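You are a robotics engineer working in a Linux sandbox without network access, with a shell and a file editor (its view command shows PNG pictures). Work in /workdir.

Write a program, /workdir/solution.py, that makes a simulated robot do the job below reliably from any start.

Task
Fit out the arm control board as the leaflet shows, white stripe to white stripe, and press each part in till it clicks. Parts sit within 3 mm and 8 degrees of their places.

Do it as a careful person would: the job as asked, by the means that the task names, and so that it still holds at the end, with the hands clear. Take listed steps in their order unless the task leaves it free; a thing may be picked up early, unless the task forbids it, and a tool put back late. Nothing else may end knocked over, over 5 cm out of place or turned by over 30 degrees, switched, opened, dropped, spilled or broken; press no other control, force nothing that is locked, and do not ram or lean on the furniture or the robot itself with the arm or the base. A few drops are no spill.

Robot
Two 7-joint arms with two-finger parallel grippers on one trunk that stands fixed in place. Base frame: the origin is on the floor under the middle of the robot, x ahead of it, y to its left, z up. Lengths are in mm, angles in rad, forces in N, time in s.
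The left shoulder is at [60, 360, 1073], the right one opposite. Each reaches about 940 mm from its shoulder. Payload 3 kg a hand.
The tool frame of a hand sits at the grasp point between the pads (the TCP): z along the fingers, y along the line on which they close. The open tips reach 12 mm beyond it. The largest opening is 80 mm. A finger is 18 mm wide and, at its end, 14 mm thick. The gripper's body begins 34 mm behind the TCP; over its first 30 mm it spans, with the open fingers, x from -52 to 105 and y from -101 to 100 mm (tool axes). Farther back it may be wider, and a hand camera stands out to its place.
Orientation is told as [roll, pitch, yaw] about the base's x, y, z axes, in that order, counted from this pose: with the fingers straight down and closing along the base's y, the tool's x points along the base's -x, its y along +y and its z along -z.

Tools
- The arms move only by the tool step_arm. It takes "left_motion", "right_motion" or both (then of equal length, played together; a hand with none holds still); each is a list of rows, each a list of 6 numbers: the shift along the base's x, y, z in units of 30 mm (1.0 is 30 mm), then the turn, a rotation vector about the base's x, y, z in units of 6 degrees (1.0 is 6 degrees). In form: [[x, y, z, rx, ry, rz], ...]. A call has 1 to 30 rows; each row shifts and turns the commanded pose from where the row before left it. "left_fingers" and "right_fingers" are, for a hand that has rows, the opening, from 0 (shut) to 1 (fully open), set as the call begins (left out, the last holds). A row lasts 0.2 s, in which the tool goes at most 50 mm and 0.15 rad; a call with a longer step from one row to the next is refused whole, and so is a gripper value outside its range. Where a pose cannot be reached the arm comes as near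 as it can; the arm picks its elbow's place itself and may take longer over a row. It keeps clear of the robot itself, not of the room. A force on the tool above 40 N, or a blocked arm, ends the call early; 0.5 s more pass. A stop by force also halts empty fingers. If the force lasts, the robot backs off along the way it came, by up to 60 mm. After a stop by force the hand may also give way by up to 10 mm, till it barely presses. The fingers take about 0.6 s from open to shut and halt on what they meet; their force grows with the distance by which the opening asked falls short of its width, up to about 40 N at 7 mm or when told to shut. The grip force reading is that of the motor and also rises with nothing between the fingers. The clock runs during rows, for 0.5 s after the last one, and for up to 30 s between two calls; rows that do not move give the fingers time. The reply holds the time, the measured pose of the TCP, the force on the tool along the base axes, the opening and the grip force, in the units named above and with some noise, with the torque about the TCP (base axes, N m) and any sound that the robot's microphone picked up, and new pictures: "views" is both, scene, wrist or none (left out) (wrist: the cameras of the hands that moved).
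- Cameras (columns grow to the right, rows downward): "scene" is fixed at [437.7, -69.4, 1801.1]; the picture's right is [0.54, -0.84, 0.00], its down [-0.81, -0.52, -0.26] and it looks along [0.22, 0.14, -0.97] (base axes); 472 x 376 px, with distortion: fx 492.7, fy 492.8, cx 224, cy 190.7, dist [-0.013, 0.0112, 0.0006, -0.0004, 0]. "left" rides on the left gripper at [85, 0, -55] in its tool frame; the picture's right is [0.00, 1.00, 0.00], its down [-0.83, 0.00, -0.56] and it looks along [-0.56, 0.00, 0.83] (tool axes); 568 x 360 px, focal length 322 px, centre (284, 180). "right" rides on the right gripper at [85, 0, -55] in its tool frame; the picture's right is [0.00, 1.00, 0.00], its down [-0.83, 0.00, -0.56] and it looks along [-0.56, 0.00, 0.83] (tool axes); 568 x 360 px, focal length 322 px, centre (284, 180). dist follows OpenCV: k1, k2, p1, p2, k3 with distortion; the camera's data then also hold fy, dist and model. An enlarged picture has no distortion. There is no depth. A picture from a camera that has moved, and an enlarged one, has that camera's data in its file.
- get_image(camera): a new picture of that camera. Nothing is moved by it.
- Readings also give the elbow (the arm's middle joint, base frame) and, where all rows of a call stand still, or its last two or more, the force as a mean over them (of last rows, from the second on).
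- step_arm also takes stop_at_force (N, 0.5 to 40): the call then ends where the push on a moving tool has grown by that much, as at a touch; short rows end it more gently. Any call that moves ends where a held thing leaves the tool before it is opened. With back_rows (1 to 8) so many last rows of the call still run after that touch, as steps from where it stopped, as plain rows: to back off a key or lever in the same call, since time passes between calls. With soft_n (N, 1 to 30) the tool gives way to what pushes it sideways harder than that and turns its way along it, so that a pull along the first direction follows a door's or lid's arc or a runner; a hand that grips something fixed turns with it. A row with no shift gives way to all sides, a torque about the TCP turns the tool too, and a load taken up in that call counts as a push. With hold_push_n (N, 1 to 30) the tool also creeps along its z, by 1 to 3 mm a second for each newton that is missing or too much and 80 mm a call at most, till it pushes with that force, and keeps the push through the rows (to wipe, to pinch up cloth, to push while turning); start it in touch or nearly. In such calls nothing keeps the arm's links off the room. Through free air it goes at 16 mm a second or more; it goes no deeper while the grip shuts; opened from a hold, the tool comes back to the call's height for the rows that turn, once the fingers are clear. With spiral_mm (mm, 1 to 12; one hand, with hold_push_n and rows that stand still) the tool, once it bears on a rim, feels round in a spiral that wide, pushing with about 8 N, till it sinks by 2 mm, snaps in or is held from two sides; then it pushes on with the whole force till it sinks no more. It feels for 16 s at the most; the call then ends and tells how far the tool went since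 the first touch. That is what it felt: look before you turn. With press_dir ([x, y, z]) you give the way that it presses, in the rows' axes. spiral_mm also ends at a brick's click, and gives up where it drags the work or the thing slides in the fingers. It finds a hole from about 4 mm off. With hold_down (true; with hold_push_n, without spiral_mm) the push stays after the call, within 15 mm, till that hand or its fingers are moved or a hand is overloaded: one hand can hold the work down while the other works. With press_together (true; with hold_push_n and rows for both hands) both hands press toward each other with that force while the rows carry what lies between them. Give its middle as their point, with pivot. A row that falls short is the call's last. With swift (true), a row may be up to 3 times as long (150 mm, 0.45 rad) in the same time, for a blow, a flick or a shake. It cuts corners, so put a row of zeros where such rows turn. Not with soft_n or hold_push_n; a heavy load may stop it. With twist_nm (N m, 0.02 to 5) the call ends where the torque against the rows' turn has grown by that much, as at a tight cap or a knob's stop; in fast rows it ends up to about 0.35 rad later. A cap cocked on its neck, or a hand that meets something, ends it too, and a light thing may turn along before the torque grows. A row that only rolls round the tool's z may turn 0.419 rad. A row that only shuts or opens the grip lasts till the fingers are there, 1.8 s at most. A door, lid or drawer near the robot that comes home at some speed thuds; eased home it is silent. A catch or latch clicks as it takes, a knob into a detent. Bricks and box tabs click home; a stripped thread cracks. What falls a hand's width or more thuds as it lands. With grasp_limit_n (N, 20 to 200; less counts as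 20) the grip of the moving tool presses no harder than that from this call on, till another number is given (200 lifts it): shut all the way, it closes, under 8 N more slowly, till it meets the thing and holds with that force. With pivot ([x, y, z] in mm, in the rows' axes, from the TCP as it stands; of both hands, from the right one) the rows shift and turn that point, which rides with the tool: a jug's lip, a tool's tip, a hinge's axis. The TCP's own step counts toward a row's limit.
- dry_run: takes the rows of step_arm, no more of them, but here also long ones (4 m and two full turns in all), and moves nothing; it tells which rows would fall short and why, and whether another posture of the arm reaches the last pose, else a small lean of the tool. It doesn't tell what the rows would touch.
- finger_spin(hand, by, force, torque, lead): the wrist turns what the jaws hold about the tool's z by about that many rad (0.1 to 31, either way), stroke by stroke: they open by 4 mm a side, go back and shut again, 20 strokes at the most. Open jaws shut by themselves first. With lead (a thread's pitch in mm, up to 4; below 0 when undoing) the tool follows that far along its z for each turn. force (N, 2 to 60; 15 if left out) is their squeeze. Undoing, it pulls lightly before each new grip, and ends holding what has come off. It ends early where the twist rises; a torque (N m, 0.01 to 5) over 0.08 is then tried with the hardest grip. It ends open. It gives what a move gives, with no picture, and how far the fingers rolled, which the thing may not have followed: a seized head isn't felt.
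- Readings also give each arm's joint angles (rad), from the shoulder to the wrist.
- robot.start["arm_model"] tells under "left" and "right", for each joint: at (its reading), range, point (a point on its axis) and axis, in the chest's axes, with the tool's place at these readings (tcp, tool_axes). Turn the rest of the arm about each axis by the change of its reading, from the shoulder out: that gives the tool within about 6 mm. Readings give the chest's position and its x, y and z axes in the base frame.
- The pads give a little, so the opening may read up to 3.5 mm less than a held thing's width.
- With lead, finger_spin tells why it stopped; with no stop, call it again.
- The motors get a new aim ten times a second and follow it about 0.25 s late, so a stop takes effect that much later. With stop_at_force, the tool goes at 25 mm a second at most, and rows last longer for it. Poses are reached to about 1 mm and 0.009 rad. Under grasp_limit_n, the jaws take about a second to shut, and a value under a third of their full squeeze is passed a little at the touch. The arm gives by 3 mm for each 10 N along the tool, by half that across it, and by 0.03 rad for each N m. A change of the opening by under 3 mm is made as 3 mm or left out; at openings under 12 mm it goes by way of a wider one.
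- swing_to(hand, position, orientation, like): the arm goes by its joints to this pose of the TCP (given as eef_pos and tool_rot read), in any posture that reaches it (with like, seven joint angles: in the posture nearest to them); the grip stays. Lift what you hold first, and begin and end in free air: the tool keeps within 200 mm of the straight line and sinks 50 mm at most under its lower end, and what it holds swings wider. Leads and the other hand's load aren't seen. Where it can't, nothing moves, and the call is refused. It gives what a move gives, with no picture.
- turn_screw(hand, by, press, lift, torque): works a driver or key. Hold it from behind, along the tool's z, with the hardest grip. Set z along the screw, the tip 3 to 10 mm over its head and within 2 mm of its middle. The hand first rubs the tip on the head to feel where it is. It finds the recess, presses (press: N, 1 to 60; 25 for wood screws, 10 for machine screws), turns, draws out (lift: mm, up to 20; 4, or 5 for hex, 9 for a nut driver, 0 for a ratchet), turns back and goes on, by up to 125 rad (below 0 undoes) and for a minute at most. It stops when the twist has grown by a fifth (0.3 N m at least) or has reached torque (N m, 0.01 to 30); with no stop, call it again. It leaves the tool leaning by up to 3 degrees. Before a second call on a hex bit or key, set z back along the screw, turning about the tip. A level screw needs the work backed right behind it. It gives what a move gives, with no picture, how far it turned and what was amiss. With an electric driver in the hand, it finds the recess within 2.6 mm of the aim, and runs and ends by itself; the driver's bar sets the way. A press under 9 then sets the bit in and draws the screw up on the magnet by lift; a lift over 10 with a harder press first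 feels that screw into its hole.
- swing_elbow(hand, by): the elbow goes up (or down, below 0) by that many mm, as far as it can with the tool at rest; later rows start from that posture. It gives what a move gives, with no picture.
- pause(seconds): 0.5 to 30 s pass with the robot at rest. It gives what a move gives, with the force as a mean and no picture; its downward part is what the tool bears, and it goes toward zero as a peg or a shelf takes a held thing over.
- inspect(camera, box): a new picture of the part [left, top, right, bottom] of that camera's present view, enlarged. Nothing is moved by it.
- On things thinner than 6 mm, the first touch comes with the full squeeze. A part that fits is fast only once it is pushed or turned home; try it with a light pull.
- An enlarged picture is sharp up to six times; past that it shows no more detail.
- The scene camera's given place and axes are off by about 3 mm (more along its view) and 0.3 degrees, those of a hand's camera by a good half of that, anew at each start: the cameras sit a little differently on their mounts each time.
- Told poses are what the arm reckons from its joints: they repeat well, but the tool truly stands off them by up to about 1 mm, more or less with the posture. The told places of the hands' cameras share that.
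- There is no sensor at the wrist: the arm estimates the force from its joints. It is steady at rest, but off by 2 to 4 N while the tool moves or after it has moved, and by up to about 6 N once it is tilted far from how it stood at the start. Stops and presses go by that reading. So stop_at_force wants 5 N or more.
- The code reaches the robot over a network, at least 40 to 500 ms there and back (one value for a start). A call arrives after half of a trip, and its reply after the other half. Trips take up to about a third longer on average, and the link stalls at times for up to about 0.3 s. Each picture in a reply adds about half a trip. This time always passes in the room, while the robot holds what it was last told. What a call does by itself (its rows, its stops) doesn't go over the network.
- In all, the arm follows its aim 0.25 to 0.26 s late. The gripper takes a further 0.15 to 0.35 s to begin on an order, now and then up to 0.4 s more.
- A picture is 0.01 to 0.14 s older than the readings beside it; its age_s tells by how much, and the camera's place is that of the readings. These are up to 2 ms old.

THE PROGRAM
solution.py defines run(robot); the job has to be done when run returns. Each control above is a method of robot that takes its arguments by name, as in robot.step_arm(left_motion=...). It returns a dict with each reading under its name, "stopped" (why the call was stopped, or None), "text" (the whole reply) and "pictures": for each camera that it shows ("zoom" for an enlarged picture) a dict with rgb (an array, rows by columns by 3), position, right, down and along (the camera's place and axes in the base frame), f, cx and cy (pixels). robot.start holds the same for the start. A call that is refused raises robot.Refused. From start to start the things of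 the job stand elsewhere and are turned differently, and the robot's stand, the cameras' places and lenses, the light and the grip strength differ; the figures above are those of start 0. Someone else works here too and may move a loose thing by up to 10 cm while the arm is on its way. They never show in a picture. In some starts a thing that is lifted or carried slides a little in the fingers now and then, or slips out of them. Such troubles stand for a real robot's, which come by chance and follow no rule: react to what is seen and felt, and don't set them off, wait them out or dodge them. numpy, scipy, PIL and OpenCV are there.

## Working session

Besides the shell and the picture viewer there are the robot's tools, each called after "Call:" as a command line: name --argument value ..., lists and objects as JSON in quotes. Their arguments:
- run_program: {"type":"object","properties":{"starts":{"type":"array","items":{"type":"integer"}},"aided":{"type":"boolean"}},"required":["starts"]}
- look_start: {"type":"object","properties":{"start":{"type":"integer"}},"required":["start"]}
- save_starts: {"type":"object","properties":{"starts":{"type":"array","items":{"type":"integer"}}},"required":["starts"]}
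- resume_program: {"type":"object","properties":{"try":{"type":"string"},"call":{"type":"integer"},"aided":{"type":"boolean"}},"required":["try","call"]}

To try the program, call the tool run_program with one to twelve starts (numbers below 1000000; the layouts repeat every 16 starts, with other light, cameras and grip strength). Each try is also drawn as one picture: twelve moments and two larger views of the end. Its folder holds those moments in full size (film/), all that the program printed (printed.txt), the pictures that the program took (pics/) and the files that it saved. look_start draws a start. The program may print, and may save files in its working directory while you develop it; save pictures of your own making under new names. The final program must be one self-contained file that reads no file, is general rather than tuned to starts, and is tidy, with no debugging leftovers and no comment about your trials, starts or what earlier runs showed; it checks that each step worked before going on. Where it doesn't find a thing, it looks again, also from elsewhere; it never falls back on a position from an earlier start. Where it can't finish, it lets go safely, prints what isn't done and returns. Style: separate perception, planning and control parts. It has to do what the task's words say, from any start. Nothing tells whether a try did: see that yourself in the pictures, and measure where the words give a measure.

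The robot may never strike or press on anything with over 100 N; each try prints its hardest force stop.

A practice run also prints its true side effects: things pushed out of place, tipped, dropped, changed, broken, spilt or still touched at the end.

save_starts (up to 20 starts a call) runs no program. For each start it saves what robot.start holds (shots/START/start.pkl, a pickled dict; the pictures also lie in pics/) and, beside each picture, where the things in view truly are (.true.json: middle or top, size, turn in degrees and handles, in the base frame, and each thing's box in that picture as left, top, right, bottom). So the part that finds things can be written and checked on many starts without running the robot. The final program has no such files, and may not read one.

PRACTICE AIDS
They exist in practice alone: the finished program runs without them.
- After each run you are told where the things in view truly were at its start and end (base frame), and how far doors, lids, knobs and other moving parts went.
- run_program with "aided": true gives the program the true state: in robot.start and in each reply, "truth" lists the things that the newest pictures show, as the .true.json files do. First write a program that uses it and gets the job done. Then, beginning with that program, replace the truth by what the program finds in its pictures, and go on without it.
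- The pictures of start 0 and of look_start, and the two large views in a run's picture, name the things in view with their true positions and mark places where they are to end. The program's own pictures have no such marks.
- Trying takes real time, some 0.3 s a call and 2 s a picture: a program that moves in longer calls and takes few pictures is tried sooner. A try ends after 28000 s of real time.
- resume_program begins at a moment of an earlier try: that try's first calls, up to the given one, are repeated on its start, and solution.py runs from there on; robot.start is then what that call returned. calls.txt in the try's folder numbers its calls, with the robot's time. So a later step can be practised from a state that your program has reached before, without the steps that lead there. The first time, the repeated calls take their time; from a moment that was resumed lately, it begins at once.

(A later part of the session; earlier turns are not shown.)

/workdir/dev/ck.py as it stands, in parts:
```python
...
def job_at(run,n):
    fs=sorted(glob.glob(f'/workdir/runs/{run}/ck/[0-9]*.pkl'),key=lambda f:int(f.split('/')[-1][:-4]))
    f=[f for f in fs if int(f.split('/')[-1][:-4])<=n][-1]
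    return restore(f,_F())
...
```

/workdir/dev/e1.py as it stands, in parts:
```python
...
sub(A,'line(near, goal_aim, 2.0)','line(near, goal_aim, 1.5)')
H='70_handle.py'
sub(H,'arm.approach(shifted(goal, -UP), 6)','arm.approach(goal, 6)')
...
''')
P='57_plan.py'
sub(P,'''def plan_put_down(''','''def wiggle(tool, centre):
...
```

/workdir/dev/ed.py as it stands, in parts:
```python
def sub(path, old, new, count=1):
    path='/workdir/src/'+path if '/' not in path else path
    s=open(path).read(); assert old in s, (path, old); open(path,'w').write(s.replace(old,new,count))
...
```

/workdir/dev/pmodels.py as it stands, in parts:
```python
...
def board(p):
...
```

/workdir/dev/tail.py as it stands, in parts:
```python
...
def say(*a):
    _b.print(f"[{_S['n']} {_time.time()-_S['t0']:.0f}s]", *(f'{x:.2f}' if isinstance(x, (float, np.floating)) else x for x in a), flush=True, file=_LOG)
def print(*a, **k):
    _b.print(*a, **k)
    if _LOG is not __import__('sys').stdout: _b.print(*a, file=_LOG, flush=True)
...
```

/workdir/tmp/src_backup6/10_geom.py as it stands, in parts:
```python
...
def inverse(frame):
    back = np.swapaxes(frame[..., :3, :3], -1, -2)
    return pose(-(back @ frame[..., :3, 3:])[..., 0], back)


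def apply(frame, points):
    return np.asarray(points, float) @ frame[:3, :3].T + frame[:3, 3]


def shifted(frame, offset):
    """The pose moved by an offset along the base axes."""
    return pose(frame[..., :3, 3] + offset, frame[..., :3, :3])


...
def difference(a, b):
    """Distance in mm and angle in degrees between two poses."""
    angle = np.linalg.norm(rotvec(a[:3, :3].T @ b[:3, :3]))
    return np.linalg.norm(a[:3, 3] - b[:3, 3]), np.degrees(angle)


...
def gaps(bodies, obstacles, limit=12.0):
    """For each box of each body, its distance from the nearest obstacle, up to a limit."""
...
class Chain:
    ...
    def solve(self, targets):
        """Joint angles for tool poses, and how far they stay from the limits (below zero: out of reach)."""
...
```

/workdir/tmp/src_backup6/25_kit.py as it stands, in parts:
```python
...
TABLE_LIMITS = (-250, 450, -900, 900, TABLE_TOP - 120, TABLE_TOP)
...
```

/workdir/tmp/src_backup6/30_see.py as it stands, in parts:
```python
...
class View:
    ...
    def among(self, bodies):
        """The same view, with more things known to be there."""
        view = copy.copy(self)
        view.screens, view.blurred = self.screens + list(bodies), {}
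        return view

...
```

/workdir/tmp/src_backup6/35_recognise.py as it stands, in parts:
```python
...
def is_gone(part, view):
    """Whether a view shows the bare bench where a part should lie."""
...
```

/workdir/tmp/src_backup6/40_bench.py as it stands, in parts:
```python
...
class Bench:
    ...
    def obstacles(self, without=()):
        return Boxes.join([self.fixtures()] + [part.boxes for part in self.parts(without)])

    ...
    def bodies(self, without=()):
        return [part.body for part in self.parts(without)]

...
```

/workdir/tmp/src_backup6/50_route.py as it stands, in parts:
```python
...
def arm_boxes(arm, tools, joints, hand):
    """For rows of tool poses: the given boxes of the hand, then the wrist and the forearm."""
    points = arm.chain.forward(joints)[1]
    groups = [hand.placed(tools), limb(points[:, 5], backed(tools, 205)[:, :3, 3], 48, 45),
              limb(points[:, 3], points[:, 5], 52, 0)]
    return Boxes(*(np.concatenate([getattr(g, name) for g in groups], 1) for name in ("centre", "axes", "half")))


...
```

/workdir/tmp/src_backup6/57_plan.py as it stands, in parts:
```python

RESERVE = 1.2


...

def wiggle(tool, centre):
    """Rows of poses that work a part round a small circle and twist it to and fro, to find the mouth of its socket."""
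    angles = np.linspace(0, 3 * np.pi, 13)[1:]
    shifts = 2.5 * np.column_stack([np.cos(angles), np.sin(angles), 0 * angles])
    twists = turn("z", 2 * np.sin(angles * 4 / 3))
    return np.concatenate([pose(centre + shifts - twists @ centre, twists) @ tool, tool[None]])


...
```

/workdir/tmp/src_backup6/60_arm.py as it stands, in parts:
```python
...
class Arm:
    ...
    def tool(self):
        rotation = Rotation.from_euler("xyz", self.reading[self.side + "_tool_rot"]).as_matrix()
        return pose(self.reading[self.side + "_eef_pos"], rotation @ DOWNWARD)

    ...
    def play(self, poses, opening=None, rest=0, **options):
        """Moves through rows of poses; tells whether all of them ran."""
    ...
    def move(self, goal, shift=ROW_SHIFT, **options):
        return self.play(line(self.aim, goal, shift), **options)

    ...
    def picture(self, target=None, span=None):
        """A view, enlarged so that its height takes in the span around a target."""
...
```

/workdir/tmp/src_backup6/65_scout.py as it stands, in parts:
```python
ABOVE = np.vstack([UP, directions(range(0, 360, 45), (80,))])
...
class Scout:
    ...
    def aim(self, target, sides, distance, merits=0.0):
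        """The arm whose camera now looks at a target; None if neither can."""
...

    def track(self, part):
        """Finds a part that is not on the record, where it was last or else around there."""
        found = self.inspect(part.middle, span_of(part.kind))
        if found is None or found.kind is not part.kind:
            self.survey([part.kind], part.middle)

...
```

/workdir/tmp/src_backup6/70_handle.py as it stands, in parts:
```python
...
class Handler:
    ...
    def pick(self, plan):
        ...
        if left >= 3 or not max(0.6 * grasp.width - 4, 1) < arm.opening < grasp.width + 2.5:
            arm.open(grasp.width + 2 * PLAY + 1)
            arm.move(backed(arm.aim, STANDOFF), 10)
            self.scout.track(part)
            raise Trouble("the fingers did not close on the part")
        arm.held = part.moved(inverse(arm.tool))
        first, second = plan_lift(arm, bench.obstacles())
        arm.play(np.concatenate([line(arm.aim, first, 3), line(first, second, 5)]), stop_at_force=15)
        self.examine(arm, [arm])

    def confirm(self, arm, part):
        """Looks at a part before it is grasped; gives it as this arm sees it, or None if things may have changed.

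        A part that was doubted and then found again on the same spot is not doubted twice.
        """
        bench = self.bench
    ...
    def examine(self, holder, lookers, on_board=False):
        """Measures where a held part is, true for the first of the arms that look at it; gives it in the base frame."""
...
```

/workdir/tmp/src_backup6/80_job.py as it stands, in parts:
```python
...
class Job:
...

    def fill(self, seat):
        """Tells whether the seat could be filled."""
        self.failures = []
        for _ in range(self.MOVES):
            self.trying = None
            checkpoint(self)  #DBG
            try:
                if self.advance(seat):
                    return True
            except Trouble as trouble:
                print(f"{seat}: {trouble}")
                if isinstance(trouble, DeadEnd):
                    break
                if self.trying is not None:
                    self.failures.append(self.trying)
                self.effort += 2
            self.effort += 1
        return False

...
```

```bash
cd /workdir; for f in $(grep -l "left the tool" runs/0*/log.txt | grep -v "037\|038"); do echo "== $f"; grep -B3 -A9 "left the tool" $f | grep "examine\|left the\|short\|inspect\|PASS\|INSERT\|PUT\|^--" | cut -c1-135; done 2>/dev/null | head -150
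```

```text
== runs/018_start18/log.txt
[115 226s] examine 1 motor plug [614.2 374.2 791.6] sc 1208 sup 0.68 like 0.59 riv 0.00 moved [-1.8  0.2  0.4] 0deg | true motor pl [-1
[115 227s] PASS left 1.06 [484.7  10.4 872.5]
[116 231s]   >> stopped in row 18 (left hand): the held thing left the tool | 
[128 243s] inspect 2 motor plug [577.7 171.5 754.2] sc 3499 sup 0.69 like 0.91 riv 0.84  | true motor pl [-0.3  1.5  0.2] tilt 90/90
[139 263s] examine 1 motor plug [380.1  75.4 794.9] sc 282 sup 0.57 like 0.36 riv 0.00 moved [-1.3 -1.3  0.3] 1deg | true motor pl [-0.
--
[309 576s] INSERT right motor plug at (54, -42) on the board
[312 586s]   >> stopped in row 16 (right hand): the held thing left the tool | 
[325 604s] inspect 2 motor plug [729.2  24.6 746.4] sc 3766 sup 0.72 like 0.86 riv 0.76  | true motor pl [-0.8 -0.4 -0.6] tilt 95/96
[338 631s] examine 1 motor plug [729.4  27.7 793. ] sc 390 sup 0.67 like 0.66 riv 0.00 moved [-0.2  2.   0.3] 2deg | true motor pl [-0.
== runs/018_start20/log.txt
[274 540s] examine 1 motor plug [528.8 185.3 807.8] sc 1209 sup 0.65 like 0.60 riv 0.00 moved [ 0.3 -0.   0. ] 1deg | true motor pl [-0
[274 541s] PASS left 1.10 [534.6  -4.6 872.5]
[275 544s]   >> stopped in row 5 (left hand): the held thing left the tool | 
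[287 561s] inspect 2 motor plug [529.   41.9 752.7] sc 2571 sup 0.79 like 0.82 riv 0.99  | true motor pl [ 0.  -0.1 -0.3] tilt 90/90
[289 568s] inspect 3 motor plug [528.7  41.7 752.9] sc 3763 sup 0.76 like 0.82 riv 0.99  | true motor pl [-0.3 -0.3 -0.1] tilt 90/90
[291 576s] inspect 4 motor plug [528.7  41.5 753.1] sc 5382 sup 0.74 like 0.79 riv 0.94  | true motor pl [-0.3 -0.5  0.1] tilt 90/90
== runs/018_start23/log.txt
[472 872s] INSERT right purple stepper driver at (14, -42) on the board
[474 877s]   >> stopped in row 7 (right hand): the held thing left the tool | 
[486 890s] inspect 2 purple ste [551.3 103.7 755. ] sc 4414 sup 0.70 like 0.82 riv 0.83  | true stepper  [ 0.3 -0.3 -0. ] tilt 118/118
[499 910s] examine 1 purple ste [549.6 102.2 803.2] sc 1292 sup 0.61 like 0.55 riv 0.00 moved [-0.6 -1.1  1. ] 3deg | true stepper  [-0
== runs/020_start27/log.txt
[666 1099s] PASS left 1.13 [585.3 -19.4 872.9]
[671 1110s] examine 2 10 A fuse [585.7 -21.8 871.9] sc -141 sup 0.41 like 0.41 riv 0.00 moved [-0.9  0.5 -3.4] 14deg | true blade fu [ 
[672 1111s]   >> stopped in row 1 (left hand): the held thing left the tool | 
[672 1111s] short right 11.85 11.96 [-0.5  0.7  0.8  2.   0.9  0.9 -0.5] [599.8 -76.7 896.6]
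[689 1132s] inspect 2 10 A fuse [580.   47.7 746.4] sc 2567 sup 0.79 like 0.93 riv 0.32  | true blade fu [ 1.  -0.3  2.4] tilt 90/90
== runs/020_start34/log.txt
[172 328s] INSERT right motor plug at (54, 38) on the board
[177 337s] examine 2 motor plug [649.6  72.1 809.2] sc 1202 sup 0.72 like 0.84 riv 0.00 moved [-0.5  0.4 -1.2] 1deg | true motor pl [ 0
[179 340s]   >> stopped in row 9 (right hand): the held thing left the tool | 
[179 340s] short right 4.02 0.34 [ 0.7  0.9 -0.1  1.4  0.1  0.8 -1. ] [649.7  72.  805.4]
[192 355s] inspect 2 motor plug [634.   79.8 780.3] sc 541 sup 0.39 like 0.83 riv 0.84  | true motor pl [ 2.   4.8 13.3] tilt 169/90
[194 362s] inspect 3 motor plug [631.9  75.1 767.9] sc 3057 sup 0.71 like 0.90 riv 0.64  | true motor pl [-0.1  0.1  0.9] tilt 90/90
== runs/020_start39/log.txt
[122 220s] INSERT right motor plug at (54, 78) on the board
[124 226s]   >> stopped in row 19 (right hand): the held thing left the tool | 
[124 226s] short right 0.95 0.18 [ 0.9  1.2 -0.4  1.   0.2  0.9  0.7] [693.  163.4 825.7]
[136 243s] inspect 2 motor plug [799.6 174.5 754.6] sc 2216 sup 0.70 like 0.83 riv 0.85  | true motor pl [-0.4  0.5 -0.4] tilt 150/150
--
[520 830s] examine 1 purple ste [652.6 215.2 799. ] sc 741 sup 0.51 like 0.62 riv 0.00 moved [-0.9  0.1 -0.4] 7deg | true stepper  [-1.
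[520 831s] PASS left 1.31 [534.6  25.6 872.3]
[521 833s]   >> stopped in row 11 (left hand): the held thing left the tool | 
[521 833s] short left 96.12 62.34 [-0.3  0.6  0.7  2.2  0.1  0.4  0.1] [584.3 109.2 849.5]
[533 844s] inspect 2 purple ste [525.4  86.1 752.4] sc 4535 sup 0.73 like 0.76 riv 0.76  | true stepper  [-0.6  1.1  0.4] tilt 119/119
== runs/024_start41/log.txt
[997 1713s] examine 1 15 A fuse [ 623.2 -192.3  797.3] sc 790 sup 0.57 like 0.87 riv 0.00 moved [0.8 0.7 1.7] 22deg | true blade fu [ 0
[997 1713s] PUT DOWN right
[999 1717s]   >> stopped in row 14 (right hand): the held thing left the tool | 
[999 1717s] short right 1.60 0.31 [ 0.9  0.8  0.   1.6 -0.3  0.9 -0.4] [476.6 141.6 801.6]
[1014 1734s] inspect 2 15 A fuse [485.6 138.7 758.9] sc 2123 sup 0.71 like 0.78 riv 0.40  | true blade fu [-0.4 -0.3  0.9] tilt 91/90
== runs/024_start42/log.txt
[758 1107s] INSERT right relay at (-44, -12) on the board
[763 1116s]   >> stopped in row 16 (right hand): the held thing left the tool | 
[763 1116s] short right 0.47 0.23 [ 0.6  0.6  0.2  1.9 -0.2  0.6 -0.7] [500.8  75.  826.9]
[778 1133s] inspect 2 relay [531.5  79.  770.5] sc 2458 sup 0.70 like 0.73 riv 0.97  | true plug-in  [-0.5  1.   0.5] tilt 90/90
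[781 1143s] inspect 3 relay [531.4  78.9 770.3] sc 3988 sup 0.68 like 0.74 riv 0.91  | true plug-in  [-0.6  0.9  0.3] tilt 90/90
== runs/024_start51/log.txt
[822 1249s]   >> stopped in row 1 (left hand): the held thing left the tool | 
[822 1249s] short left 2.01 0.64 [ 0.5  0.8  0.2  1.8 -0.3  0.6 -0.8] [523.1 -86.  762. ]
[830 1258s] inspect 2 10 A fuse [532.  -92.3 750.1] sc 1509 sup 0.40 like 0.75 riv 0.46  | true blade fu [-0.   5.7  6.1] tilt 127/90
[833 1262s] inspect 3 10 A fuse [532.  -98.  745.1] sc 3459 sup 0.75 like 0.83 riv 0.76  | true blade fu [-0.  -0.   1.1] tilt 90/90
== runs/024_start54/log.txt
[236 353s] examine 1 motor plug [545.4 335.2 794.3] sc 944 sup 0.60 like 0.47 riv 0.00 moved [0.  0.9 0.4] 1deg | true motor pl [-0.6  
[236 354s] PASS left 1.00 [484.9  10.5 872.2]
[238 356s]   >> stopped in row 4 (left hand): the held thing left the tool | 
[238 356s] short left 250.91 63.79 [-0.5  0.5  0.6  2.3 -0.2  0.7 -2.8] [538.4 256.1 818.5]
[253 370s] inspect 2 motor plug [559.  360.9 745.9] sc 3993 sup 0.79 like 0.91 riv 0.75  | true motor pl [ 0.  -0.1  0.9] tilt 90/90
--
[984 1539s] examine 1 arming plu [601.2 -94.3 798.9] sc 1489 sup 0.65 like 0.84 riv 0.00 moved [-0.1  0.1 -0.1] 1deg | true arming p [ 
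[984 1539s] PUT DOWN left
[987 1543s]   >> stopped in row 7 (left hand): the held thing left the tool | 
[987 1543s] short left 9.81 0.62 [ 0.3  0.9  0.6  1.8 -0.7  0.6 -0.3] [ 479.9 -166.2  779.4]
[995 1553s] inspect 2 arming plu [ 479.7 -167.3  761.5] sc 3522 sup 0.72 like 0.88 riv 0.89  | true arming p [0.7 0.7 0.5] tilt 90/90
[1004 1582s] examine 1 arming plu [ 479.1 -166.4  807.5] sc 1050 sup 0.63 like 0.59 riv 0.00 moved [ 0.3  0.6 -0.3] 1deg | true arming 
[1004 1585s] PASS left 1.03 [484.9  10.5 872.2]
[1011 1599s] examine 2 arming plu [490.4   4.3 876.7] sc 1725 sup 0.68 like 0.74 riv 0.00 moved [ 1.2 -0.5 -0.7] 1deg | true arming p [
== runs/029_start52/log.txt
[867 1358s] INSERT right 10 A fuse at (20, -84) on the board
[871 1364s]   >> stopped in row 11 (right hand): the held thing left the tool | 
[871 1364s] short right 55.47 40.68 [ 0.2  0.6  0.2  1.8  0.4  0.9 -0.9] [620.9 -71.5 845.2]
[886 1378s] inspect 2 10 A fuse [628.4 -18.3 765.2] sc 2178 sup 0.74 like 0.88 riv 0.23  | true blade fu [-0.6 -0.3  1.2] tilt 90/90
== runs/029_start56/log.txt
[1045 1681s]   >> stopped in row 5 (left hand): the held thing left the tool | 
[1045 1681s] short left 28.88 0.55 [0.3 0.5 0.2 2.2 0.1 0.7 0.5] [462.1  71.2 783.8]
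[1059 1692s] inspect 2 15 A fuse [463.1  83.5 753.2] sc 2208 sup 0.74 like 0.95 riv 0.72  | true blade fu [-0.9 -0.5  1.2] tilt 90/90
== runs/029_start59/log.txt
[725 1104s] examine 1 relay [ 630.4 -375.1  795.4] sc 881 sup 0.65 like 0.70 riv 0.00 moved [-0.  -1.1  0.4] 3deg | true plug-in  [-0.6
[725 1106s] PASS right 0.94 [584.8 -19.5 872.6]
[727 1111s]   >> stopped in row 10 (right hand): the held thing left the tool | 
[727 1111s] short right 103.14 28.96 [-0.5  0.7  0.8  2.1  0.4  0.6 -2.3] [ 600.8 -128.   855.1]
[742 1127s] inspect 2 relay [ 558.4 -169.8  752. ] sc 3383 sup 0.77 like 0.96 riv 0.80  | true plug-in  [-0.6  0.2  1. ] tilt 90/90
[748 1134s] inspect 2 10 A fuse [469.9  -7.  745.1] sc 2613 sup 0.78 like 0.96 riv 0.30  | true blade fu [-0.1  0.   1.1] tilt 90/90
--
[975 1489s] INSERT right 15 A fuse at (-12, -84) on the board
[979 1494s]   >> stopped in row 5 (right hand): the held thing left the tool | heard: thud
[979 1494s] short right 96.94 57.28 [-0.1  0.7  0.4  1.8  0.5  1.  -0.8] [624.8 -79.5 860.6]
[994 1508s] inspect 2 15 A fuse [576.9 -36.1 745.1] sc 2676 sup 0.78 like 0.97 riv 0.32  | true blade fu [-0.1 -0.1  1.1] tilt 90/90
== runs/029_start60/log.txt
[519 798s] examine 1 red steppe [452.9 124.5 796.8] sc 1570 sup 0.59 like 0.65 riv 0.85 moved [-1.7 -0.5  0.9] 1deg | true stepper  [-1
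[519 798s] PASS left 1.28 [485.   10.6 872.1]
[521 801s]   >> stopped in row 7 (left hand): the held thing left the tool | 
[521 801s] short left 94.82 120.49 [-0.3  0.5  0.8  2.4 -0.5  0.5 -2.5] [463.8  91.1 821.6]
[536 817s] inspect 2 red steppe [481.3 160.3 750.4] sc 3979 sup 0.68 like 0.80 riv 0.76  | true stepper  [-0.7 -0.7  0.4] tilt 97/97
--
[1123 1783s]   >> stopped in row 7 (left hand): the held thing left the tool | 
[1123 1783s] short left 15.55 0.38 [ 0.5  0.8  0.5  1.6 -0.5  0.8 -1.5] [ 490.6 -164.3  799.3]
[1137 1795s] inspect 2 arming plu [ 493.2 -168.6  760.8] sc 3858 sup 0.74 like 0.94 riv 0.90  | true arming p [-0.8 -0.6 -0.2] tilt 90/
[1146 1810s] examine 1 arming plu [ 492.7 -169.9  807.1] sc 748 sup 0.64 like 0.72 riv 0.00 moved [-0.  -1.1  0.7] 1deg | true arming p
== runs/029_start62/log.txt
[784 1288s]   >> stopped in row 9 (left hand): the held thing left the tool | 
[784 1288s] short left 7.19 0.29 [ 0.1  0.7  0.8  2.1 -0.9  0.9 -0.3] [421.4 -27.3 795.3]
[798 1302s] inspect 2 relay [422.6 -19.  750.5] sc 3358 sup 0.76 like 0.94 riv 0.87  | true plug-in  [-1.4 -0.   0.5] tilt 90/90
[809 1332s] examine 1 relay [423.2 -18.8 797.2] sc 1167 sup 0.64 like 0.68 riv 0.00 moved [-0.8  0.5  0.3] 0deg | true plug-in  [-0.8  
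== runs/031_start64/log.txt
[512 694s] examine 1 motor plug [ 580.3 -169.7  813.8] sc 1018 sup 0.72 like 0.80 riv 0.00 moved [-0.2 -0.3  0.3] 1deg | true motor pl 
[512 694s] INSERT left motor plug at (54, -2) on the board
[514 696s]   >> stopped in row 8 (left hand): the held thing left the tool | 
[514 696s] short left 1.45 0.35 [ 0.1  1.1  0.6  1.1 -0.6  1.1 -0.9] [750.6  32.7 817.3]
[529 709s] inspect 2 motor plug [742.6  14.2 772.8] sc 1742 sup 0.70 like 0.97 riv 0.62  | true motor pl [-0.4 -0.8  1.8] tilt 84/85
--
[2054 3037s] INSERT left arming plug at (54, -84) on the board
[2059 3043s]   >> stopped in row 4 (left hand): the held thing left the tool | heard: thud
[2059 3043s] short left 140.81 171.68 [-0.1  0.7  0.5  1.9  1.   0.9  0.1] [606.4  20.7 873.5]
[2074 3055s] inspect 2 arming plu [598.4 102.1 757.8] sc 2605 sup 0.69 like 0.85 riv 0.97  | true arming p [-0.6 -1.9 -0.2] tilt 0/0
[2077 3060s] inspect 3 arming plu [598.4 102.3 757.6] sc 3777 sup 0.71 like 0.85 riv 0.96  | true arming p [-0.6 -1.7 -0.4] tilt 0/0
[2080 3065s] inspect 4 arming plu [598.5 102.4 757.4] sc 5135 sup 0.67 like 0.83 riv 0.96  | true arming p [-0.5 -1.6 -0.6] tilt 0/0
```

```bash
cd /workdir; cat > solution.py <<'EOF'
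import numpy as np
def run(robot):
    r = robot.start
    print(r['text'][:900])
    for i in range(3):
        r = robot.step_arm(left_motion=[[0]*6], views='both')
        print(r['time_s'], r['left_eef_pos'], r['left_tool_rot'], r['left_gripper_width'], [(t['name'], np.round(t['centre'])) for t in r['truth'] if 'driver' in t['name']], [l for l in r['text'].splitlines() if 'heard' in l])
EOF
```

```text
(no output)
```

Call:
resume_program --try "039_start89" --call 429 --aided true

```text
start 89: the program ran to its end; ended at 780 s after 3 calls; force stops 0; side effects: arm driver on the floor; picture: runs/040_start89/film.png
truly, at the start (base frame, mm): stepper driver middle [674.0, -19.0, 758.0], turned 10.0 degrees; motor plug middle [701.0, 40.0, 747.0], turned 163.0 degrees; stepper driver middle [643.0, 53.0, 758.0], turned 22.0 degrees; motor plug middle [737.0, 102.0, 746.0], turned 61.0 degrees; stepper driver middle [409.0, 46.0, 750.0], turned 121.0 degrees; motor plug middle [380.0, 148.0, 747.0], turned -28.0 degrees; stepper driver middle [381.0, 206.0, 750.0], turned -60.0 degrees; motor plug middle [404.0, -4.0, 747.0], turned -100.0 degrees; arming plug middle [388.0, -240.0, 747.0], turned 138.0 degrees; blade fuse middle [406.0, -294.0, 744.0], turned -27.0 degrees; blade fuse middle [623.0, -193.0, 749.0], turned 101.0 degrees; plug-in relay middle [568.0, -344.0, 750.0], turned 36.0 degrees; plug-in relay middle [430.0, -177.0, 750.0], turned -15.0 degrees; processor module middle [366.0, -131.0, 750.0], turned -52.0 degrees; network module middle [478.0, -362.0, 750.0], turned 10.0 degrees; cooling fan middle [488.0, -72.0, 760.0], turned -103.0 degrees
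truly, at the end (base frame, mm): stepper driver middle [674.0, -19.0, 758.0], turned 10.0 degrees; motor plug middle [649.0, -107.0, 773.0], turned -90.0 degrees; stepper driver middle [643.0, 53.0, 758.0], turned 22.0 degrees; motor plug middle [649.0, -27.0, 773.0], turned -90.0 degrees; stepper driver middle [409.0, 46.0, 750.0], turned 121.0 degrees; motor plug middle [649.0, 13.0, 773.0], turned -90.0 degrees; motor plug middle [649.0, -67.0, 773.0], turned -90.0 degrees; arming plug middle [388.0, -240.0, 747.0], turned 138.0 degrees; blade fuse middle [406.0, -294.0, 744.0], turned -27.0 degrees; blade fuse middle [623.0, -193.0, 749.0], turned 101.0 degrees; plug-in relay middle [568.0, -344.0, 750.0], turned 36.0 degrees; plug-in relay middle [430.0, -177.0, 750.0], turned -15.0 degrees; processor module middle [366.0, -131.0, 750.0], turned -52.0 degrees; network module middle [478.0, -362.0, 750.0], turned 10.0 degrees; cooling fan middle [488.0, -72.0, 760.0], turned -103.0 degrees; lower carrier middle [606.0, -745.0, 801.0], turned -90.0 degrees
time_s: 775.0
left_eef_pos: [423.6, 112.9, 833.7]
left_tool_rot: [-0.159, 0.016, -1.148]
left_contact_force: [1.4, -1.6, 1.1]
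left_torque: [0.16, 0.06, -0.16]
left_gripper_width: 0.0
left_gripper_force: 33.1
left_joint angles: [-0.372, 0.326, 0.874, 2.522, -0.264, 0.532, -0.421]
left_elbow: [224.1, 356.2, 1355.2]
right_eef_pos: [520.0, -699.3, 1009.9]
right_tool_rot: [-0.003, 0.001, 0.003]
right_contact_force: [0.9, -0.7, -0.4]
right_torque: [0.19, 0.23, -0.13]
right_gripper_width: 14.8
right_gripper_force: 0.0
right_joint angles: [-0.288, 0.143, -0.356, 2.063, 0.058, 0.944, -0.679]
right_elbow: [167.9, -422.0, 1374.9]
left joints allow a turn about the tool's z of: [3.84, -2.793]
chest position: [0.1, 0.0, 1073.0]
chest axes: [[1.0, 0.0002, 0.0], [-0.0002, 1.0, 0.0], [0.0, 0.0, 1.0]]
stopped in row 3 (left hand): the held thing left the tool; the commanded pose is now the measured one
776.1 [423.6, 112.9, 833.6] [-0.159, 0.016, -1.148] 0.0 [('stepper driver', array([674., -19., 758.])), ('stepper driver', array([643.,  53., 758.])), ('stepper driver', array([409.,  46., 750.]))] ['heard: thud']
777.8 [423.6, 112.8, 833.6] [-0.159, 0.016, -1.148] 0.0 [('stepper driver', array([674., -19., 758.])), ('stepper driver', array([643.,  53., 758.])), ('stepper driver', array([409.,  46., 750.]))] []
779.3 [423.6, 112.8, 833.7] [-0.159, 0.016, -1.148] 0.0 [('stepper driver', array([674., -19., 758.])), ('stepper driver', array([643.,  53., 758.])), ('stepper driver', array([409.,  46., 750.]))] []
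```

```bash
cd /workdir; cp tmp/final_v6.py solution.py; cat dev/last.py; python dev/last.py 6 039_start95 039_start88 039_start91 039_start92
```

```text
"""Sheet of the last wrist pictures of some runs."""
import sys,glob,os
from PIL import Image, ImageDraw
n=int(sys.argv[1]); runs=sys.argv[2:]
sheet=Image.new('RGB',(n*426,len(runs)*270))
for r,run in enumerate(runs):
    fs=sorted(glob.glob(f'/workdir/runs/{run}/pics/*.png'),key=lambda f:int(os.path.basename(f).split('_')[0]))[-n:]
    for c,f in enumerate(fs):
        im=Image.open(f).convert('RGB').resize((426,270),Image.LANCZOS)
        ImageDraw.Draw(im).text((2,2),run+' '+os.path.basename(f),fill=(255,255,0))
        sheet.paste(im,(c*426,r*270))
sheet.save('/workdir/tmp/last.png')
```

View /workdir/tmp/last.png

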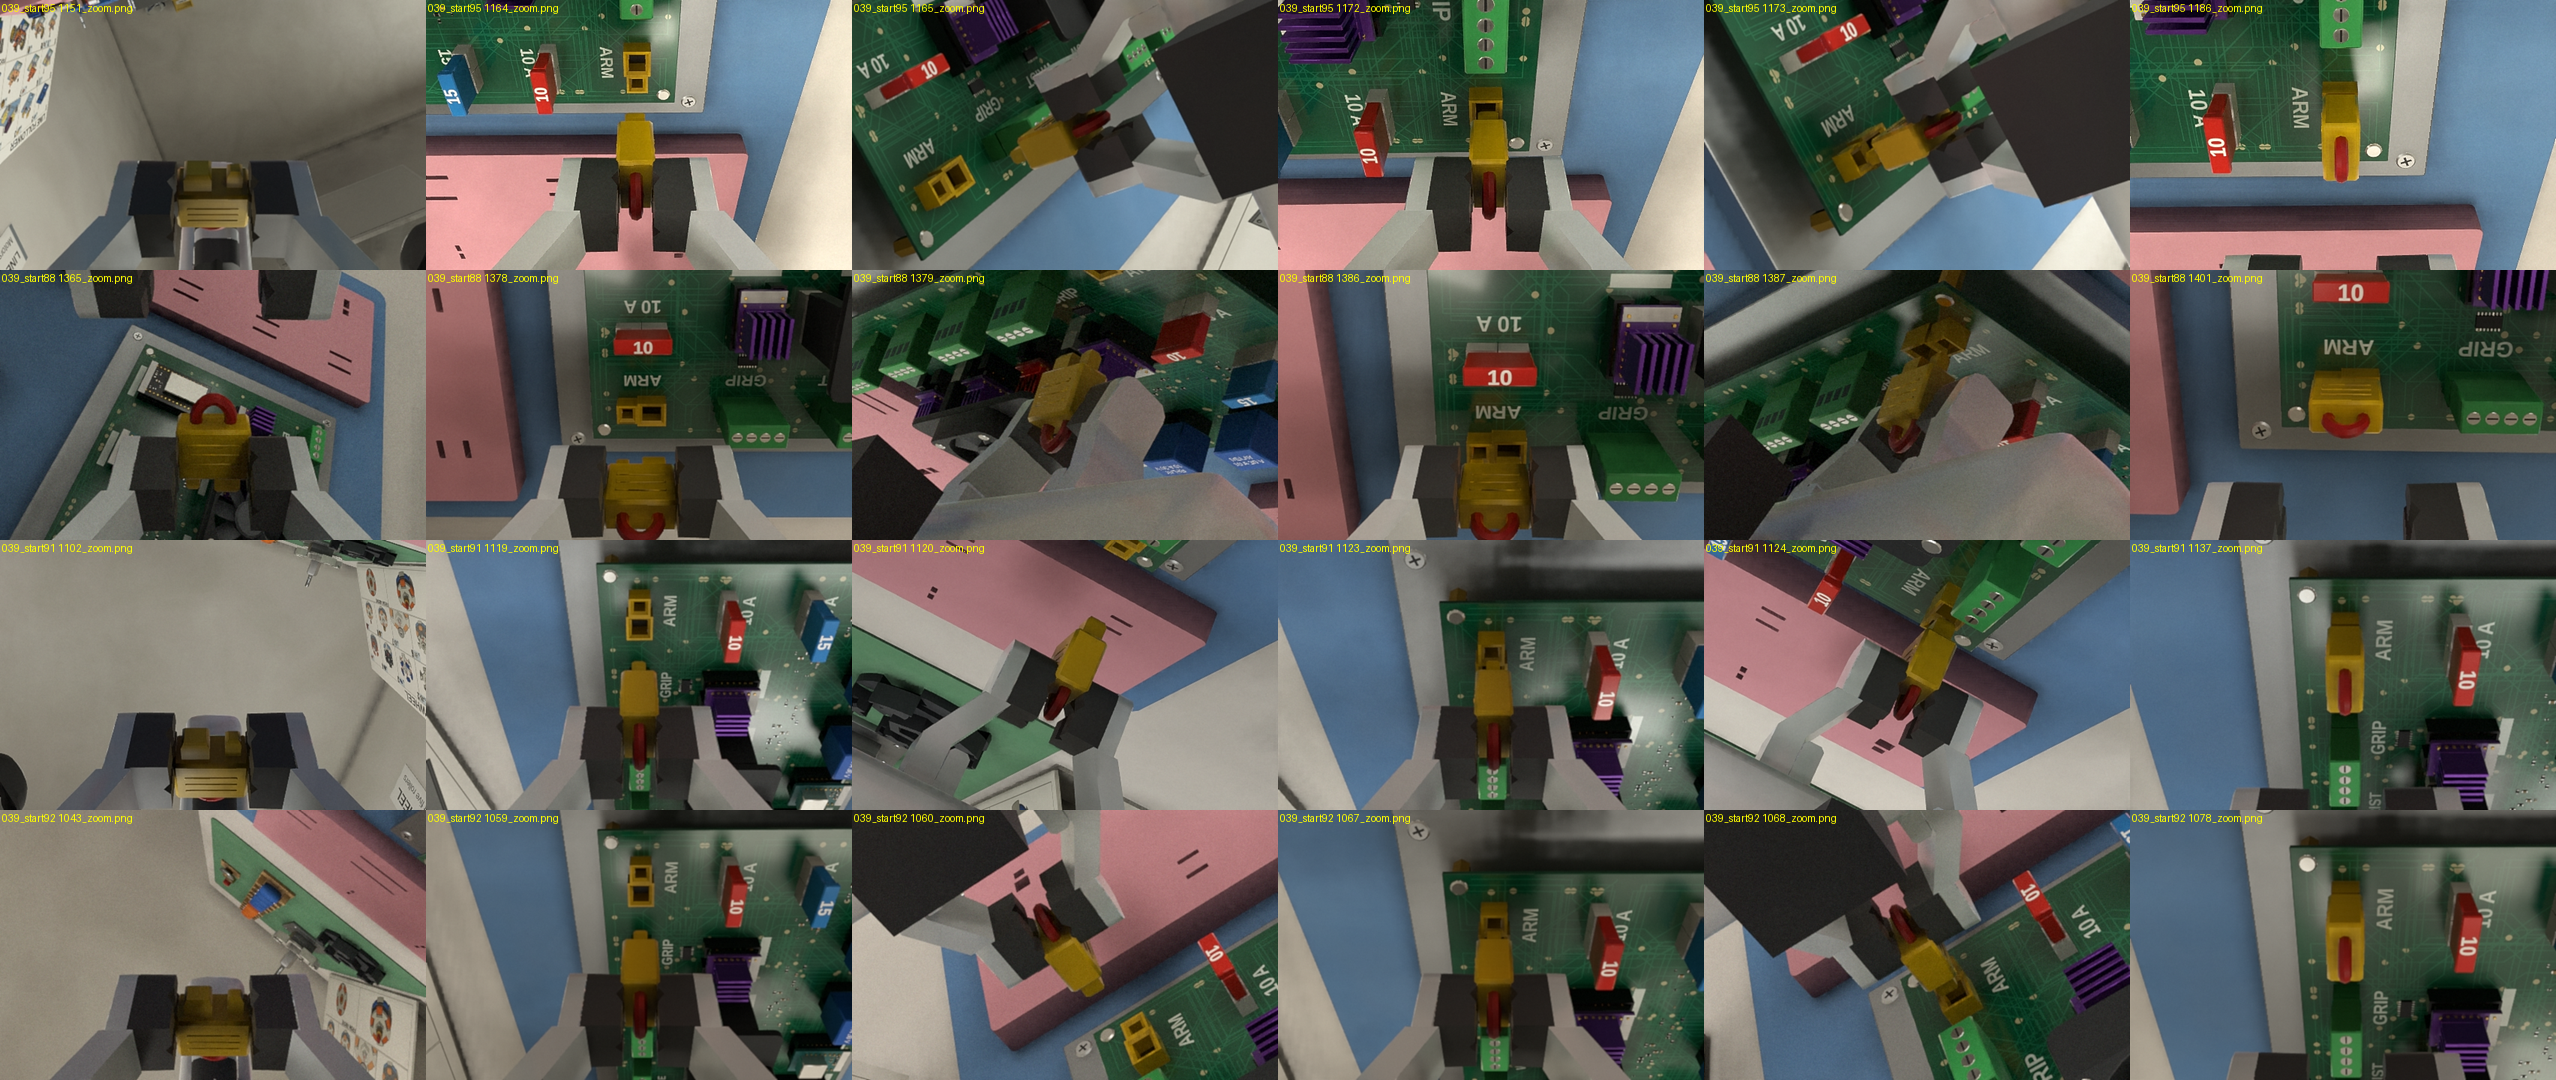

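View /workdir/runs/039_start95/film.png

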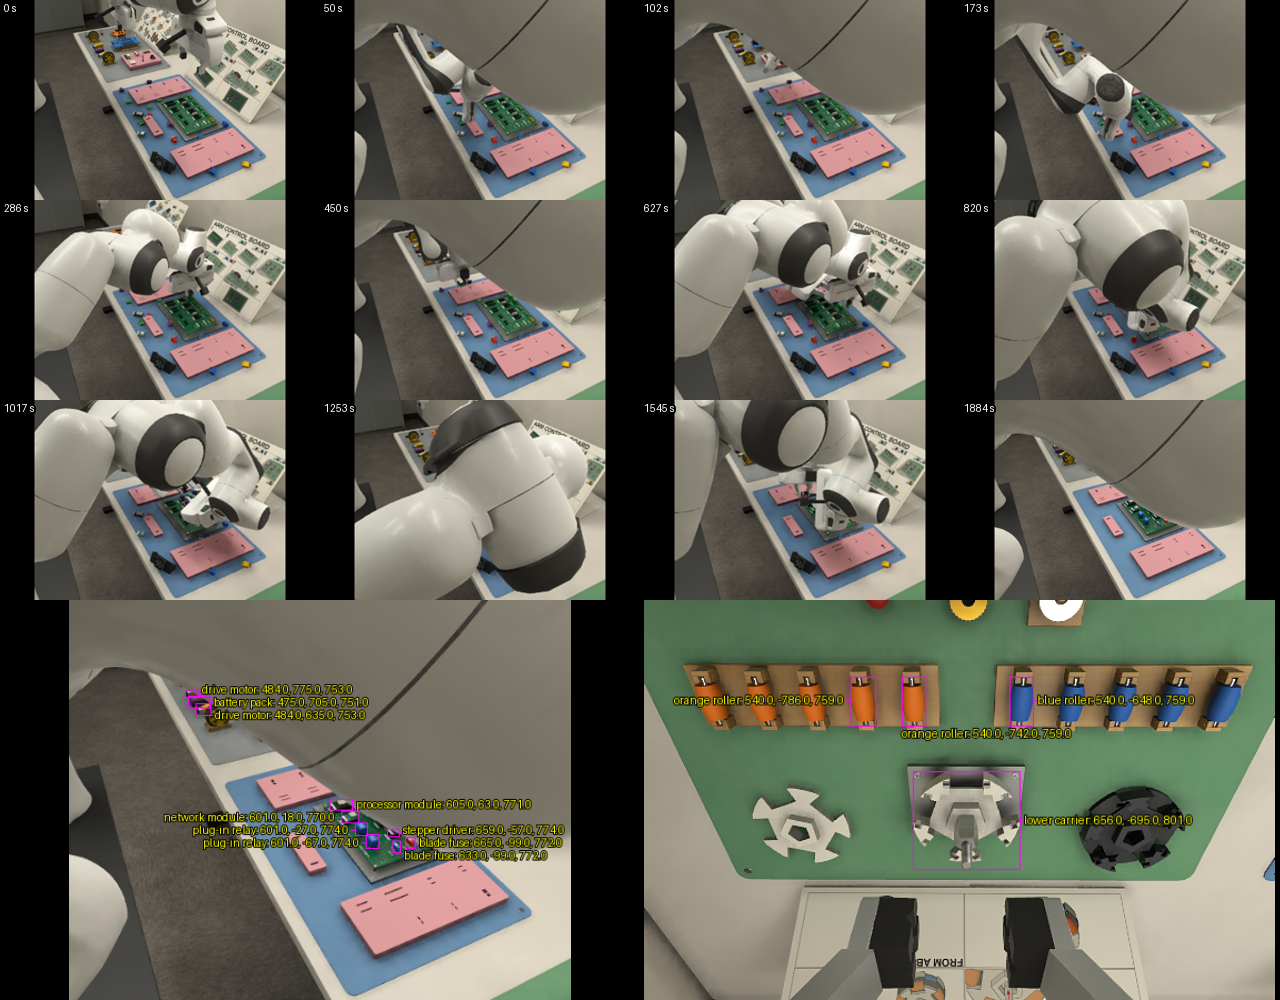

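```bash
cd /workdir/dev && cat > /tmp/e2.py <<'EOF'
from ed import sub
sub('57_plan.py', '''def wiggle(tool, centre):''', '''def plan_draw_in(arm, bench):
    """Rows of poses, maybe none, that bring a lifted part in from the table's edge as far as the way is free."""
    inside = apply(inverse(bench.board), arm.aim[:3, 3])[0] - TABLE_LIMITS[0]
    tools = shifted(arm.aim, np.arange(0, max(EDGE_BERTH - inside, 1), 10)[:, None] * bench.board[:3, 0])
    joints, room = arm.chain.solve(tools)
    free = (room > 0.04) & (gaps(arm_boxes(arm, tools, joints, arm.boxes), arm.obstacles(), 20).min(1) > 12)
    return tools[free.cumprod() > 0][:1:-3][::-1]


def wiggle(tool, centre):''')
sub('57_plan.py', '''RESERVE = 1.2
''', '''# How far a part may be pressed past its seat, and how far from the table's edge it is carried.
RESERVE, EDGE_BERTH = 1.2, 125.0
''')
sub('70_handle.py', '''        self.examine(arm, [arm])

    def confirm''', '''        self.examine(arm, [arm])
        inward = plan_draw_in(arm, bench)
        say('draw in', len(inward), arm.tool[:3, 3])  #DBG
        if len(inward):
            arm.play(inward, rest=1)

    def confirm''')
sub('65_scout.py', '''    def track(self, part):''', '''    def review(self):
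        """Looks over the whole board; gives the fitted parts that are no longer on it."""
        bench, middle = self.bench, self.bench.board[:3, 3]
        arm = self.aim(middle, ABOVE, 280, ABOVE[:, 2] // 1)
        view = arm and arm.picture(middle, 240)
        return [part for part in bench.fitted if view and is_gone(part, view.among(bench.bodies([part])))]

    def track(self, part):''')
sub('80_job.py', '''                return

    def fill''', '''                return
        for part in self.scout.review():
            print(f"Not done: a {part.kind.name} has left its socket")

    def fill''')
EOF
PYTHONPATH=. python /tmp/e2.py; grep -n "RESERVE" ../src/*; grep -n "PICK" ../runs/037_start57/log.txt | head -30 | cut -c1-120; cat lib.py; sed -n 1,60p ../src/30_see.py
```

```text
../src/57_plan.py:4:RESERVE, EDGE_BERTH = 1.2, 125.0
../src/57_plan.py:42:    poses = shifted(seat.poses(bench.board), -RESERVE * UP)
39:[147 227s] PICK right motor plug [379.6 146.6 747.9] cost 2.20  area 34.33 lean 0.51
58:[200 318s] PICK left motor plug [403.7  -5.  747.8] cost 2.56  area 46.22 lean 0.33
77:[252 399s] PICK left motor plug [737.9 101.2 746.9] cost 2.21  area 34.33 lean 4.71
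99:[312 486s] PICK left motor plug [702.3  38.5 747.8] cost 1.73 aside area 30.00 lean 0.00
109:[337 526s] PICK left motor plug [480.9 137.8 762. ] cost 2.45  area 34.33 lean 0.51
123:[383 592s] PICK right motor plug [ 473.8 -193.   747.8] cost 1.80 aside area 30.00 lean 0.00
131:[407 621s] PICK left motor plug [481.4 136.2 761.8] cost 2.09  area 34.33 lean 0.49
152:[460 732s] PICK left purple stepper driver [381.3 204.5 750.6] cost 3.30  area 17.62 lean 7.05
168:[510 810s] PICK left purple stepper driver [615.4  66.  755. ] cost 2.73  area 64.80 lean 34.78
176:[530 837s] PICK left purple stepper driver [616.1  65.6 755. ] cost 3.73  area 38.22 lean 20.67
180:[540 852s] PICK left purple stepper driver [615.1  65.2 754.5] cost 3.88  area 36.32 lean 20.47
188:[554 870s] PICK left purple stepper driver [616.   65.6 754.9] cost 3.72  area 38.22 lean 20.92
204:[586 922s] PICK right purple stepper driver [675.  -20.7 758.8] cost 4.02  area 22.76 lean 9.41
218:[634 991s] PICK left purple stepper driver [583.2 -19.5 770.5] cost 0.60 aside area 38.24 lean 7.06
226:[655 1027s] PICK left purple stepper driver [479.9 138.2 764.5] cost 3.10  area 17.62 lean 6.71
246:[701 1115s] PICK left red stepper driver [409.2  45.2 750.5] cost 3.10  area 17.62 lean 7.16
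260:[754 1192s] PICK left red stepper driver [517.4 -77.9 770.4] cost 3.72  area 15.63 lean 21.05
281:[809 1274s] PICK left purple stepper driver [643.8  51.9 758.8] cost 5.49 aside area 30.00 lean 15.00
289:[836 1307s] PICK left purple stepper driver [483.4 140.4 764.6] cost 3.10  area 17.62 lean 6.83
305:[884 1367s] PICK left purple stepper driver [ 609.8 -136.9  774.3] cost 2.22 aside area 30.00 lean 0.00
315:[909 1400s] PICK left purple stepper driver [474.2 138.2 764.6] cost 3.10  area 17.62 lean 6.81
337:[954 1476s] PICK left processor module [ 365.7 -132.3  750.8] cost 1.49  area 50.15 lean 0.23
347:[988 1513s] PICK left processor module [557.4  19.2 770.8] cost 0.42 aside area 52.76 lean 0.39
355:[1013 1546s] PICK left processor module [479.7 136.9 764.8] cost 1.49  area 50.15 lean 0.43
370:[1050 1597s] PICK right network module [ 479.6 -363.2  750.8] cost 3.23  area 22.51 lean 0.31
380:[1084 1634s] PICK left network module [475.8 -17.3 752.7] cost 6.08  area 8.59 lean 14.95
403:[1134 1708s] PICK right relay [ 430.2 -178.2  750.4] cost 2.26  area 42.56 lean 15.12
426:[1181 1783s] PICK right relay [ 568.9 -344.8  750.9] cost 2.89  area 28.14 lean 0.18
441:[1233 1846s] PICK left relay [ 533.5 -104.   774.2] cost 0.14 aside area 159.99 lean 0.64
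449:[1258 1875s] PICK left relay [481.2 136.8 767.8] cost 0.49  area 146.48 lean 0.28
import glob,pickle,time,sys,os
for _f in sorted(glob.glob('/workdir/src/*.py')):
    exec(compile(open(_f).read(),_f,'exec'),globals())
np.set_printoptions(precision=2,suppress=True,linewidth=170)
def campose(p): return pose(p['position'],Rotation.from_matrix(np.array([p['right'],p['down'],p['along']]).T).as_matrix())
def overlay(view,shape,frame,sc=1.0,col=(0,255,255),im=None,reach=.7):
    if im is None: im=cv2.resize(view.rgb[...,::-1].copy(),None,fx=sc,fy=sc,interpolation=cv2.INTER_CUBIC if sc>1 else cv2.INTER_AREA)
    s=Scan(view,shape,frame,reach,4000)
    if len(s.index):
        _,g,t=s.match(frame,np.zeros(3),1.5*s.step)
        for (u,v),w in zip((view.project(s.points)+.5)*sc,t):
            if 0<=u<im.shape[1] and 0<=v<im.shape[0]:
                cv2.circle(im,(int((u-.5)*16),int((v-.5)*16)),10,col if w>.4 else (0,0,255),-1,cv2.LINE_8,4)
    return im
def sheet(ims,cols,out):
    h=max(i.shape[0] for i in ims);w=max(i.shape[1] for i in ims)
    W=np.zeros(((len(ims)+cols-1)//cols*h,cols*w,3),np.uint8)
    for k,i in enumerate(ims): W[k//cols*h:k//cols*h+i.shape[0],k%cols*w:k%cols*w+i.shape[1]]=i
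    cv2.imwrite(out,W)


# ======================================================================================
# Perception
# ======================================================================================

# A tint is (log R/G, log B/G).  Glare and shade spread each colour along a line of tints.
# Rows: colour, how usual it is, the line's two ends, scatter, darkest and brightest value (the mat's green is 100).
SWATCHES = (
    (MAT, 1.0, (-0.26, 0.24), (-0.30, 0.27), 0.022, 50, 185),
    (MAT, 0.8, (-0.18, 0.18), (-0.30, 0.27), 0.03, 15, 80),
    (FOAM, 1.0, (0.29, 0.08), (0.34, 0.07), 0.03, 40, 270),
    (FOAM, 0.6, (0.12, 0.15), (0.38, 0.06), 0.06, 20, 130),
    (TABLE, 1.0, (0.0, 0.0), (0.01, -0.02), 0.025, 60, 280),
    (STEEL, 1.0, (0.0, 0.0), (-0.03, 0.03), 0.03, 20, 260),
    (STEEL, 0.5, (0.0, 0.0), (-0.25, 0.22), 0.04, 15, 130),
    (LACQUER, 1.0, (-0.46, -0.22), (-0.95, -0.35), 0.05, 35, 110),
    (LACQUER, 1.0, (-0.15, -0.06), (-0.46, -0.22), 0.04, 55, 190),
    (LACQUER, 0.7, (0.0, 0.0), (-0.15, -0.06), 0.03, 130, 280),
    (MOSS, 1.0, (-0.15, -0.11), (-0.5, -0.42), 0.04, 25, 85),
    (MOSS, 0.3, (-0.05, -0.04), (-0.3, -0.25), 0.04, 70, 150),
    (BLACK, 1.0, (0.0, 0.0), (-0.03, 0.02), 0.04, 0, 72),
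    (BLACK, 0.3, (0.0, 0.0), (-0.02, 0.01), 0.03, 0, 150),
    (BLACK, 0.3, (0.1, -0.2), (-0.2, 0.2), 0.12, 0, 50),
    (WHITE, 1.0, (0.0, 0.0), (-0.02, 0.01), 0.035, 90, 400),
    (SILVER, 1.0, (0.0, -0.02), (-0.03, 0.03), 0.05, 50, 400),
    (SILVER, 0.3, (0.0, 0.0), (-0.6, 0.6), 0.08, 15, 170),
    (SILVER, 0.1, (0.0, 0.0), (0.01, 0.0), 0.7, 15, 170),
    (GOLD, 1.0, (0.08, -0.3), (0.2, -0.8), 0.08, 40, 280),
    (GOLD, 0.25, (-0.05, 0.0), (0.2, -0.3), 0.18, 30, 300),
    (GREEN, 1.0, (-0.58, -0.41), (-0.84, -0.58), 0.05, 45, 210),
    (GREEN, 0.7, (-0.6, -0.2), (-0.75, -0.45), 0.09, 25, 100),
    (GREEN, 0.4, (-0.3, -0.22), (-0.58, -0.41), 0.04, 130, 250),
    (TEAL, 1.0, (-0.4, 0.0), (-0.88, 0.0), 0.05, 25, 120),
    (TEAL, 0.5, (-0.08, 0.0), (-0.4, 0.0), 0.035, 70, 190),
    (PURPLE, 1.0, (0.35, 0.65), (0.6, 1.0), 0.11, 20, 270),
    (PURPLE, 0.5, (0.15, 0.35), (0.35, 0.65), 0.1, 15, 300),
    (RED, 1.0, (0.85, 0.0), (1.7, -0.28), 0.13, 30, 300),
    (RED, 0.6, (0.48, 0.0), (0.85, 0.0), 0.06, 130, 320),
    (RED, 0.6, (0.6, 0.2), (1.0, 0.05), 0.12, 15, 100),
    (YELLOW, 1.0, (0.16, -1.0), (0.18, -2.6), 0.09, 45, 260),
    (YELLOW, 0.5, (0.15, -0.55), (0.16, -1.0), 0.08, 30, 280),
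    (CYAN, 1.0, (-0.55, 0.37), (-0.98, 0.45), 0.045, 35, 220),
    (CYAN, 0.5, (-0.27, 0.25), (-0.55, 0.37), 0.03, 175, 260),
    (NAVY, 1.0, (-0.4, 0.52), (-0.9, 0.7), 0.055, 20, 220),
    (NAVY, 0.6, (-0.25, 0.38), (-0.4, 0.52), 0.04, 15, 240),
    (HOLLOW, 1.0, (0.0, 0.0), (0.01, 0.0), 0.6, 0, 400),
)
MAT_TINT, TINTS, VALUES = np.array([-0.29, 0.27]), 104, 24


def tint_of(rgb):
    logs = np.log(np.asarray(rgb, np.float32) + 8)
    return logs[..., [0, 2]] - logs[..., 1:2]


def shade_of(rgb):
    """Row of the colour table for each pixel."""
    tints = (np.arcsinh(tint_of(rgb) / 0.4) * 20 + TINTS / 2).astype(np.int32).clip(0, TINTS - 1)
    values = (np.log(rgb.max(-1) / 8 + 1) * 6).astype(np.int32).clip(0, VALUES - 1)
```

```bash
cd /workdir/dev && cat > /tmp/e3.py <<'EOF'
from ed import sub
sub('57_plan.py', '''    """Rows of poses, maybe none, that bring a lifted part in from the table's edge as far as the way is free."""''',
 '''    """The pose that brings a lifted part in from the table's edge, as far as the way is free."""''')
sub('57_plan.py', '''    return tools[free.cumprod() > 0][:1:-3][::-1]''', '''    return tools[free[1:].cumprod().sum()]''')
sub('70_handle.py', '''        say('draw in', len(inward), arm.tool[:3, 3])  #DBG
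        if len(inward):
            arm.play(inward, rest=1)
''', '''        say('draw in', difference(arm.aim, inward)[0], arm.tool[:3, 3])  #DBG
        if difference(arm.aim, inward)[0] > 15:
            arm.move(inward, rest=1)
''')
sub('57_plan.py', '''# How far a part may be pressed past its seat, and how far from the table's edge it is carried.
RESERVE, EDGE_BERTH = 1.2, 125.0
''', '''# Room that the hand needs beyond a part's seat, and how far from the table's edge a part is carried.
RESERVE, EDGE_BERTH = 1.2, 125.0
''')
EOF
PYTHONPATH=. python /tmp/e3.py; cat > /tmp/t3.py <<'EOF'
from ck import *
import re
for run in ['037_start57','037_start54','037_start58','037_start56']:
    for f in sorted(glob.glob(f'/workdir/runs/{run}/ck/[0-9]*.pkl'),key=lambda f:int(f.split('/')[-1][:-4])):
        n=int(f.split('/')[-1][:-4])
        if n>1430: break
        j=job_at(run,n)
        for a in j.arms:
            if a.held and a.opening>1:
                p=apply(inverse(j.bench.board),a.aim[:3,3])
                if p[0]<-135:
                    t=time.time(); g=plan_draw_in(a,j.bench); _b.print('>>',run,n,a.held.kind.name,p,round(difference(a.aim,g)[0]),round(time.time()-t,2))
EOF
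OPENBLAS_NUM_THREADS=1 PYTHONPATH=. python /tmp/t3.py | grep ">>"
```

```text
Traceback (most recent call last):
  File "/tmp/t3.py", line 1, in <module>
    from ck import *
  File "/workdir/dev/ck.py", line 1, in <module>
    from lib import *
  File "/workdir/dev/lib.py", line 3, in <module>
    exec(compile(open(_f).read(),_f,'exec'),globals())
    ~~~~^^^^^^^^^^^^^^^^^^^^^^^^^^^^^^^^^^^^^^^^^^^^^^
  File "/workdir/src/00_head.py", line 15, in <module>
    import cv2
ModuleNotFoundError: No module named 'cv2'
```

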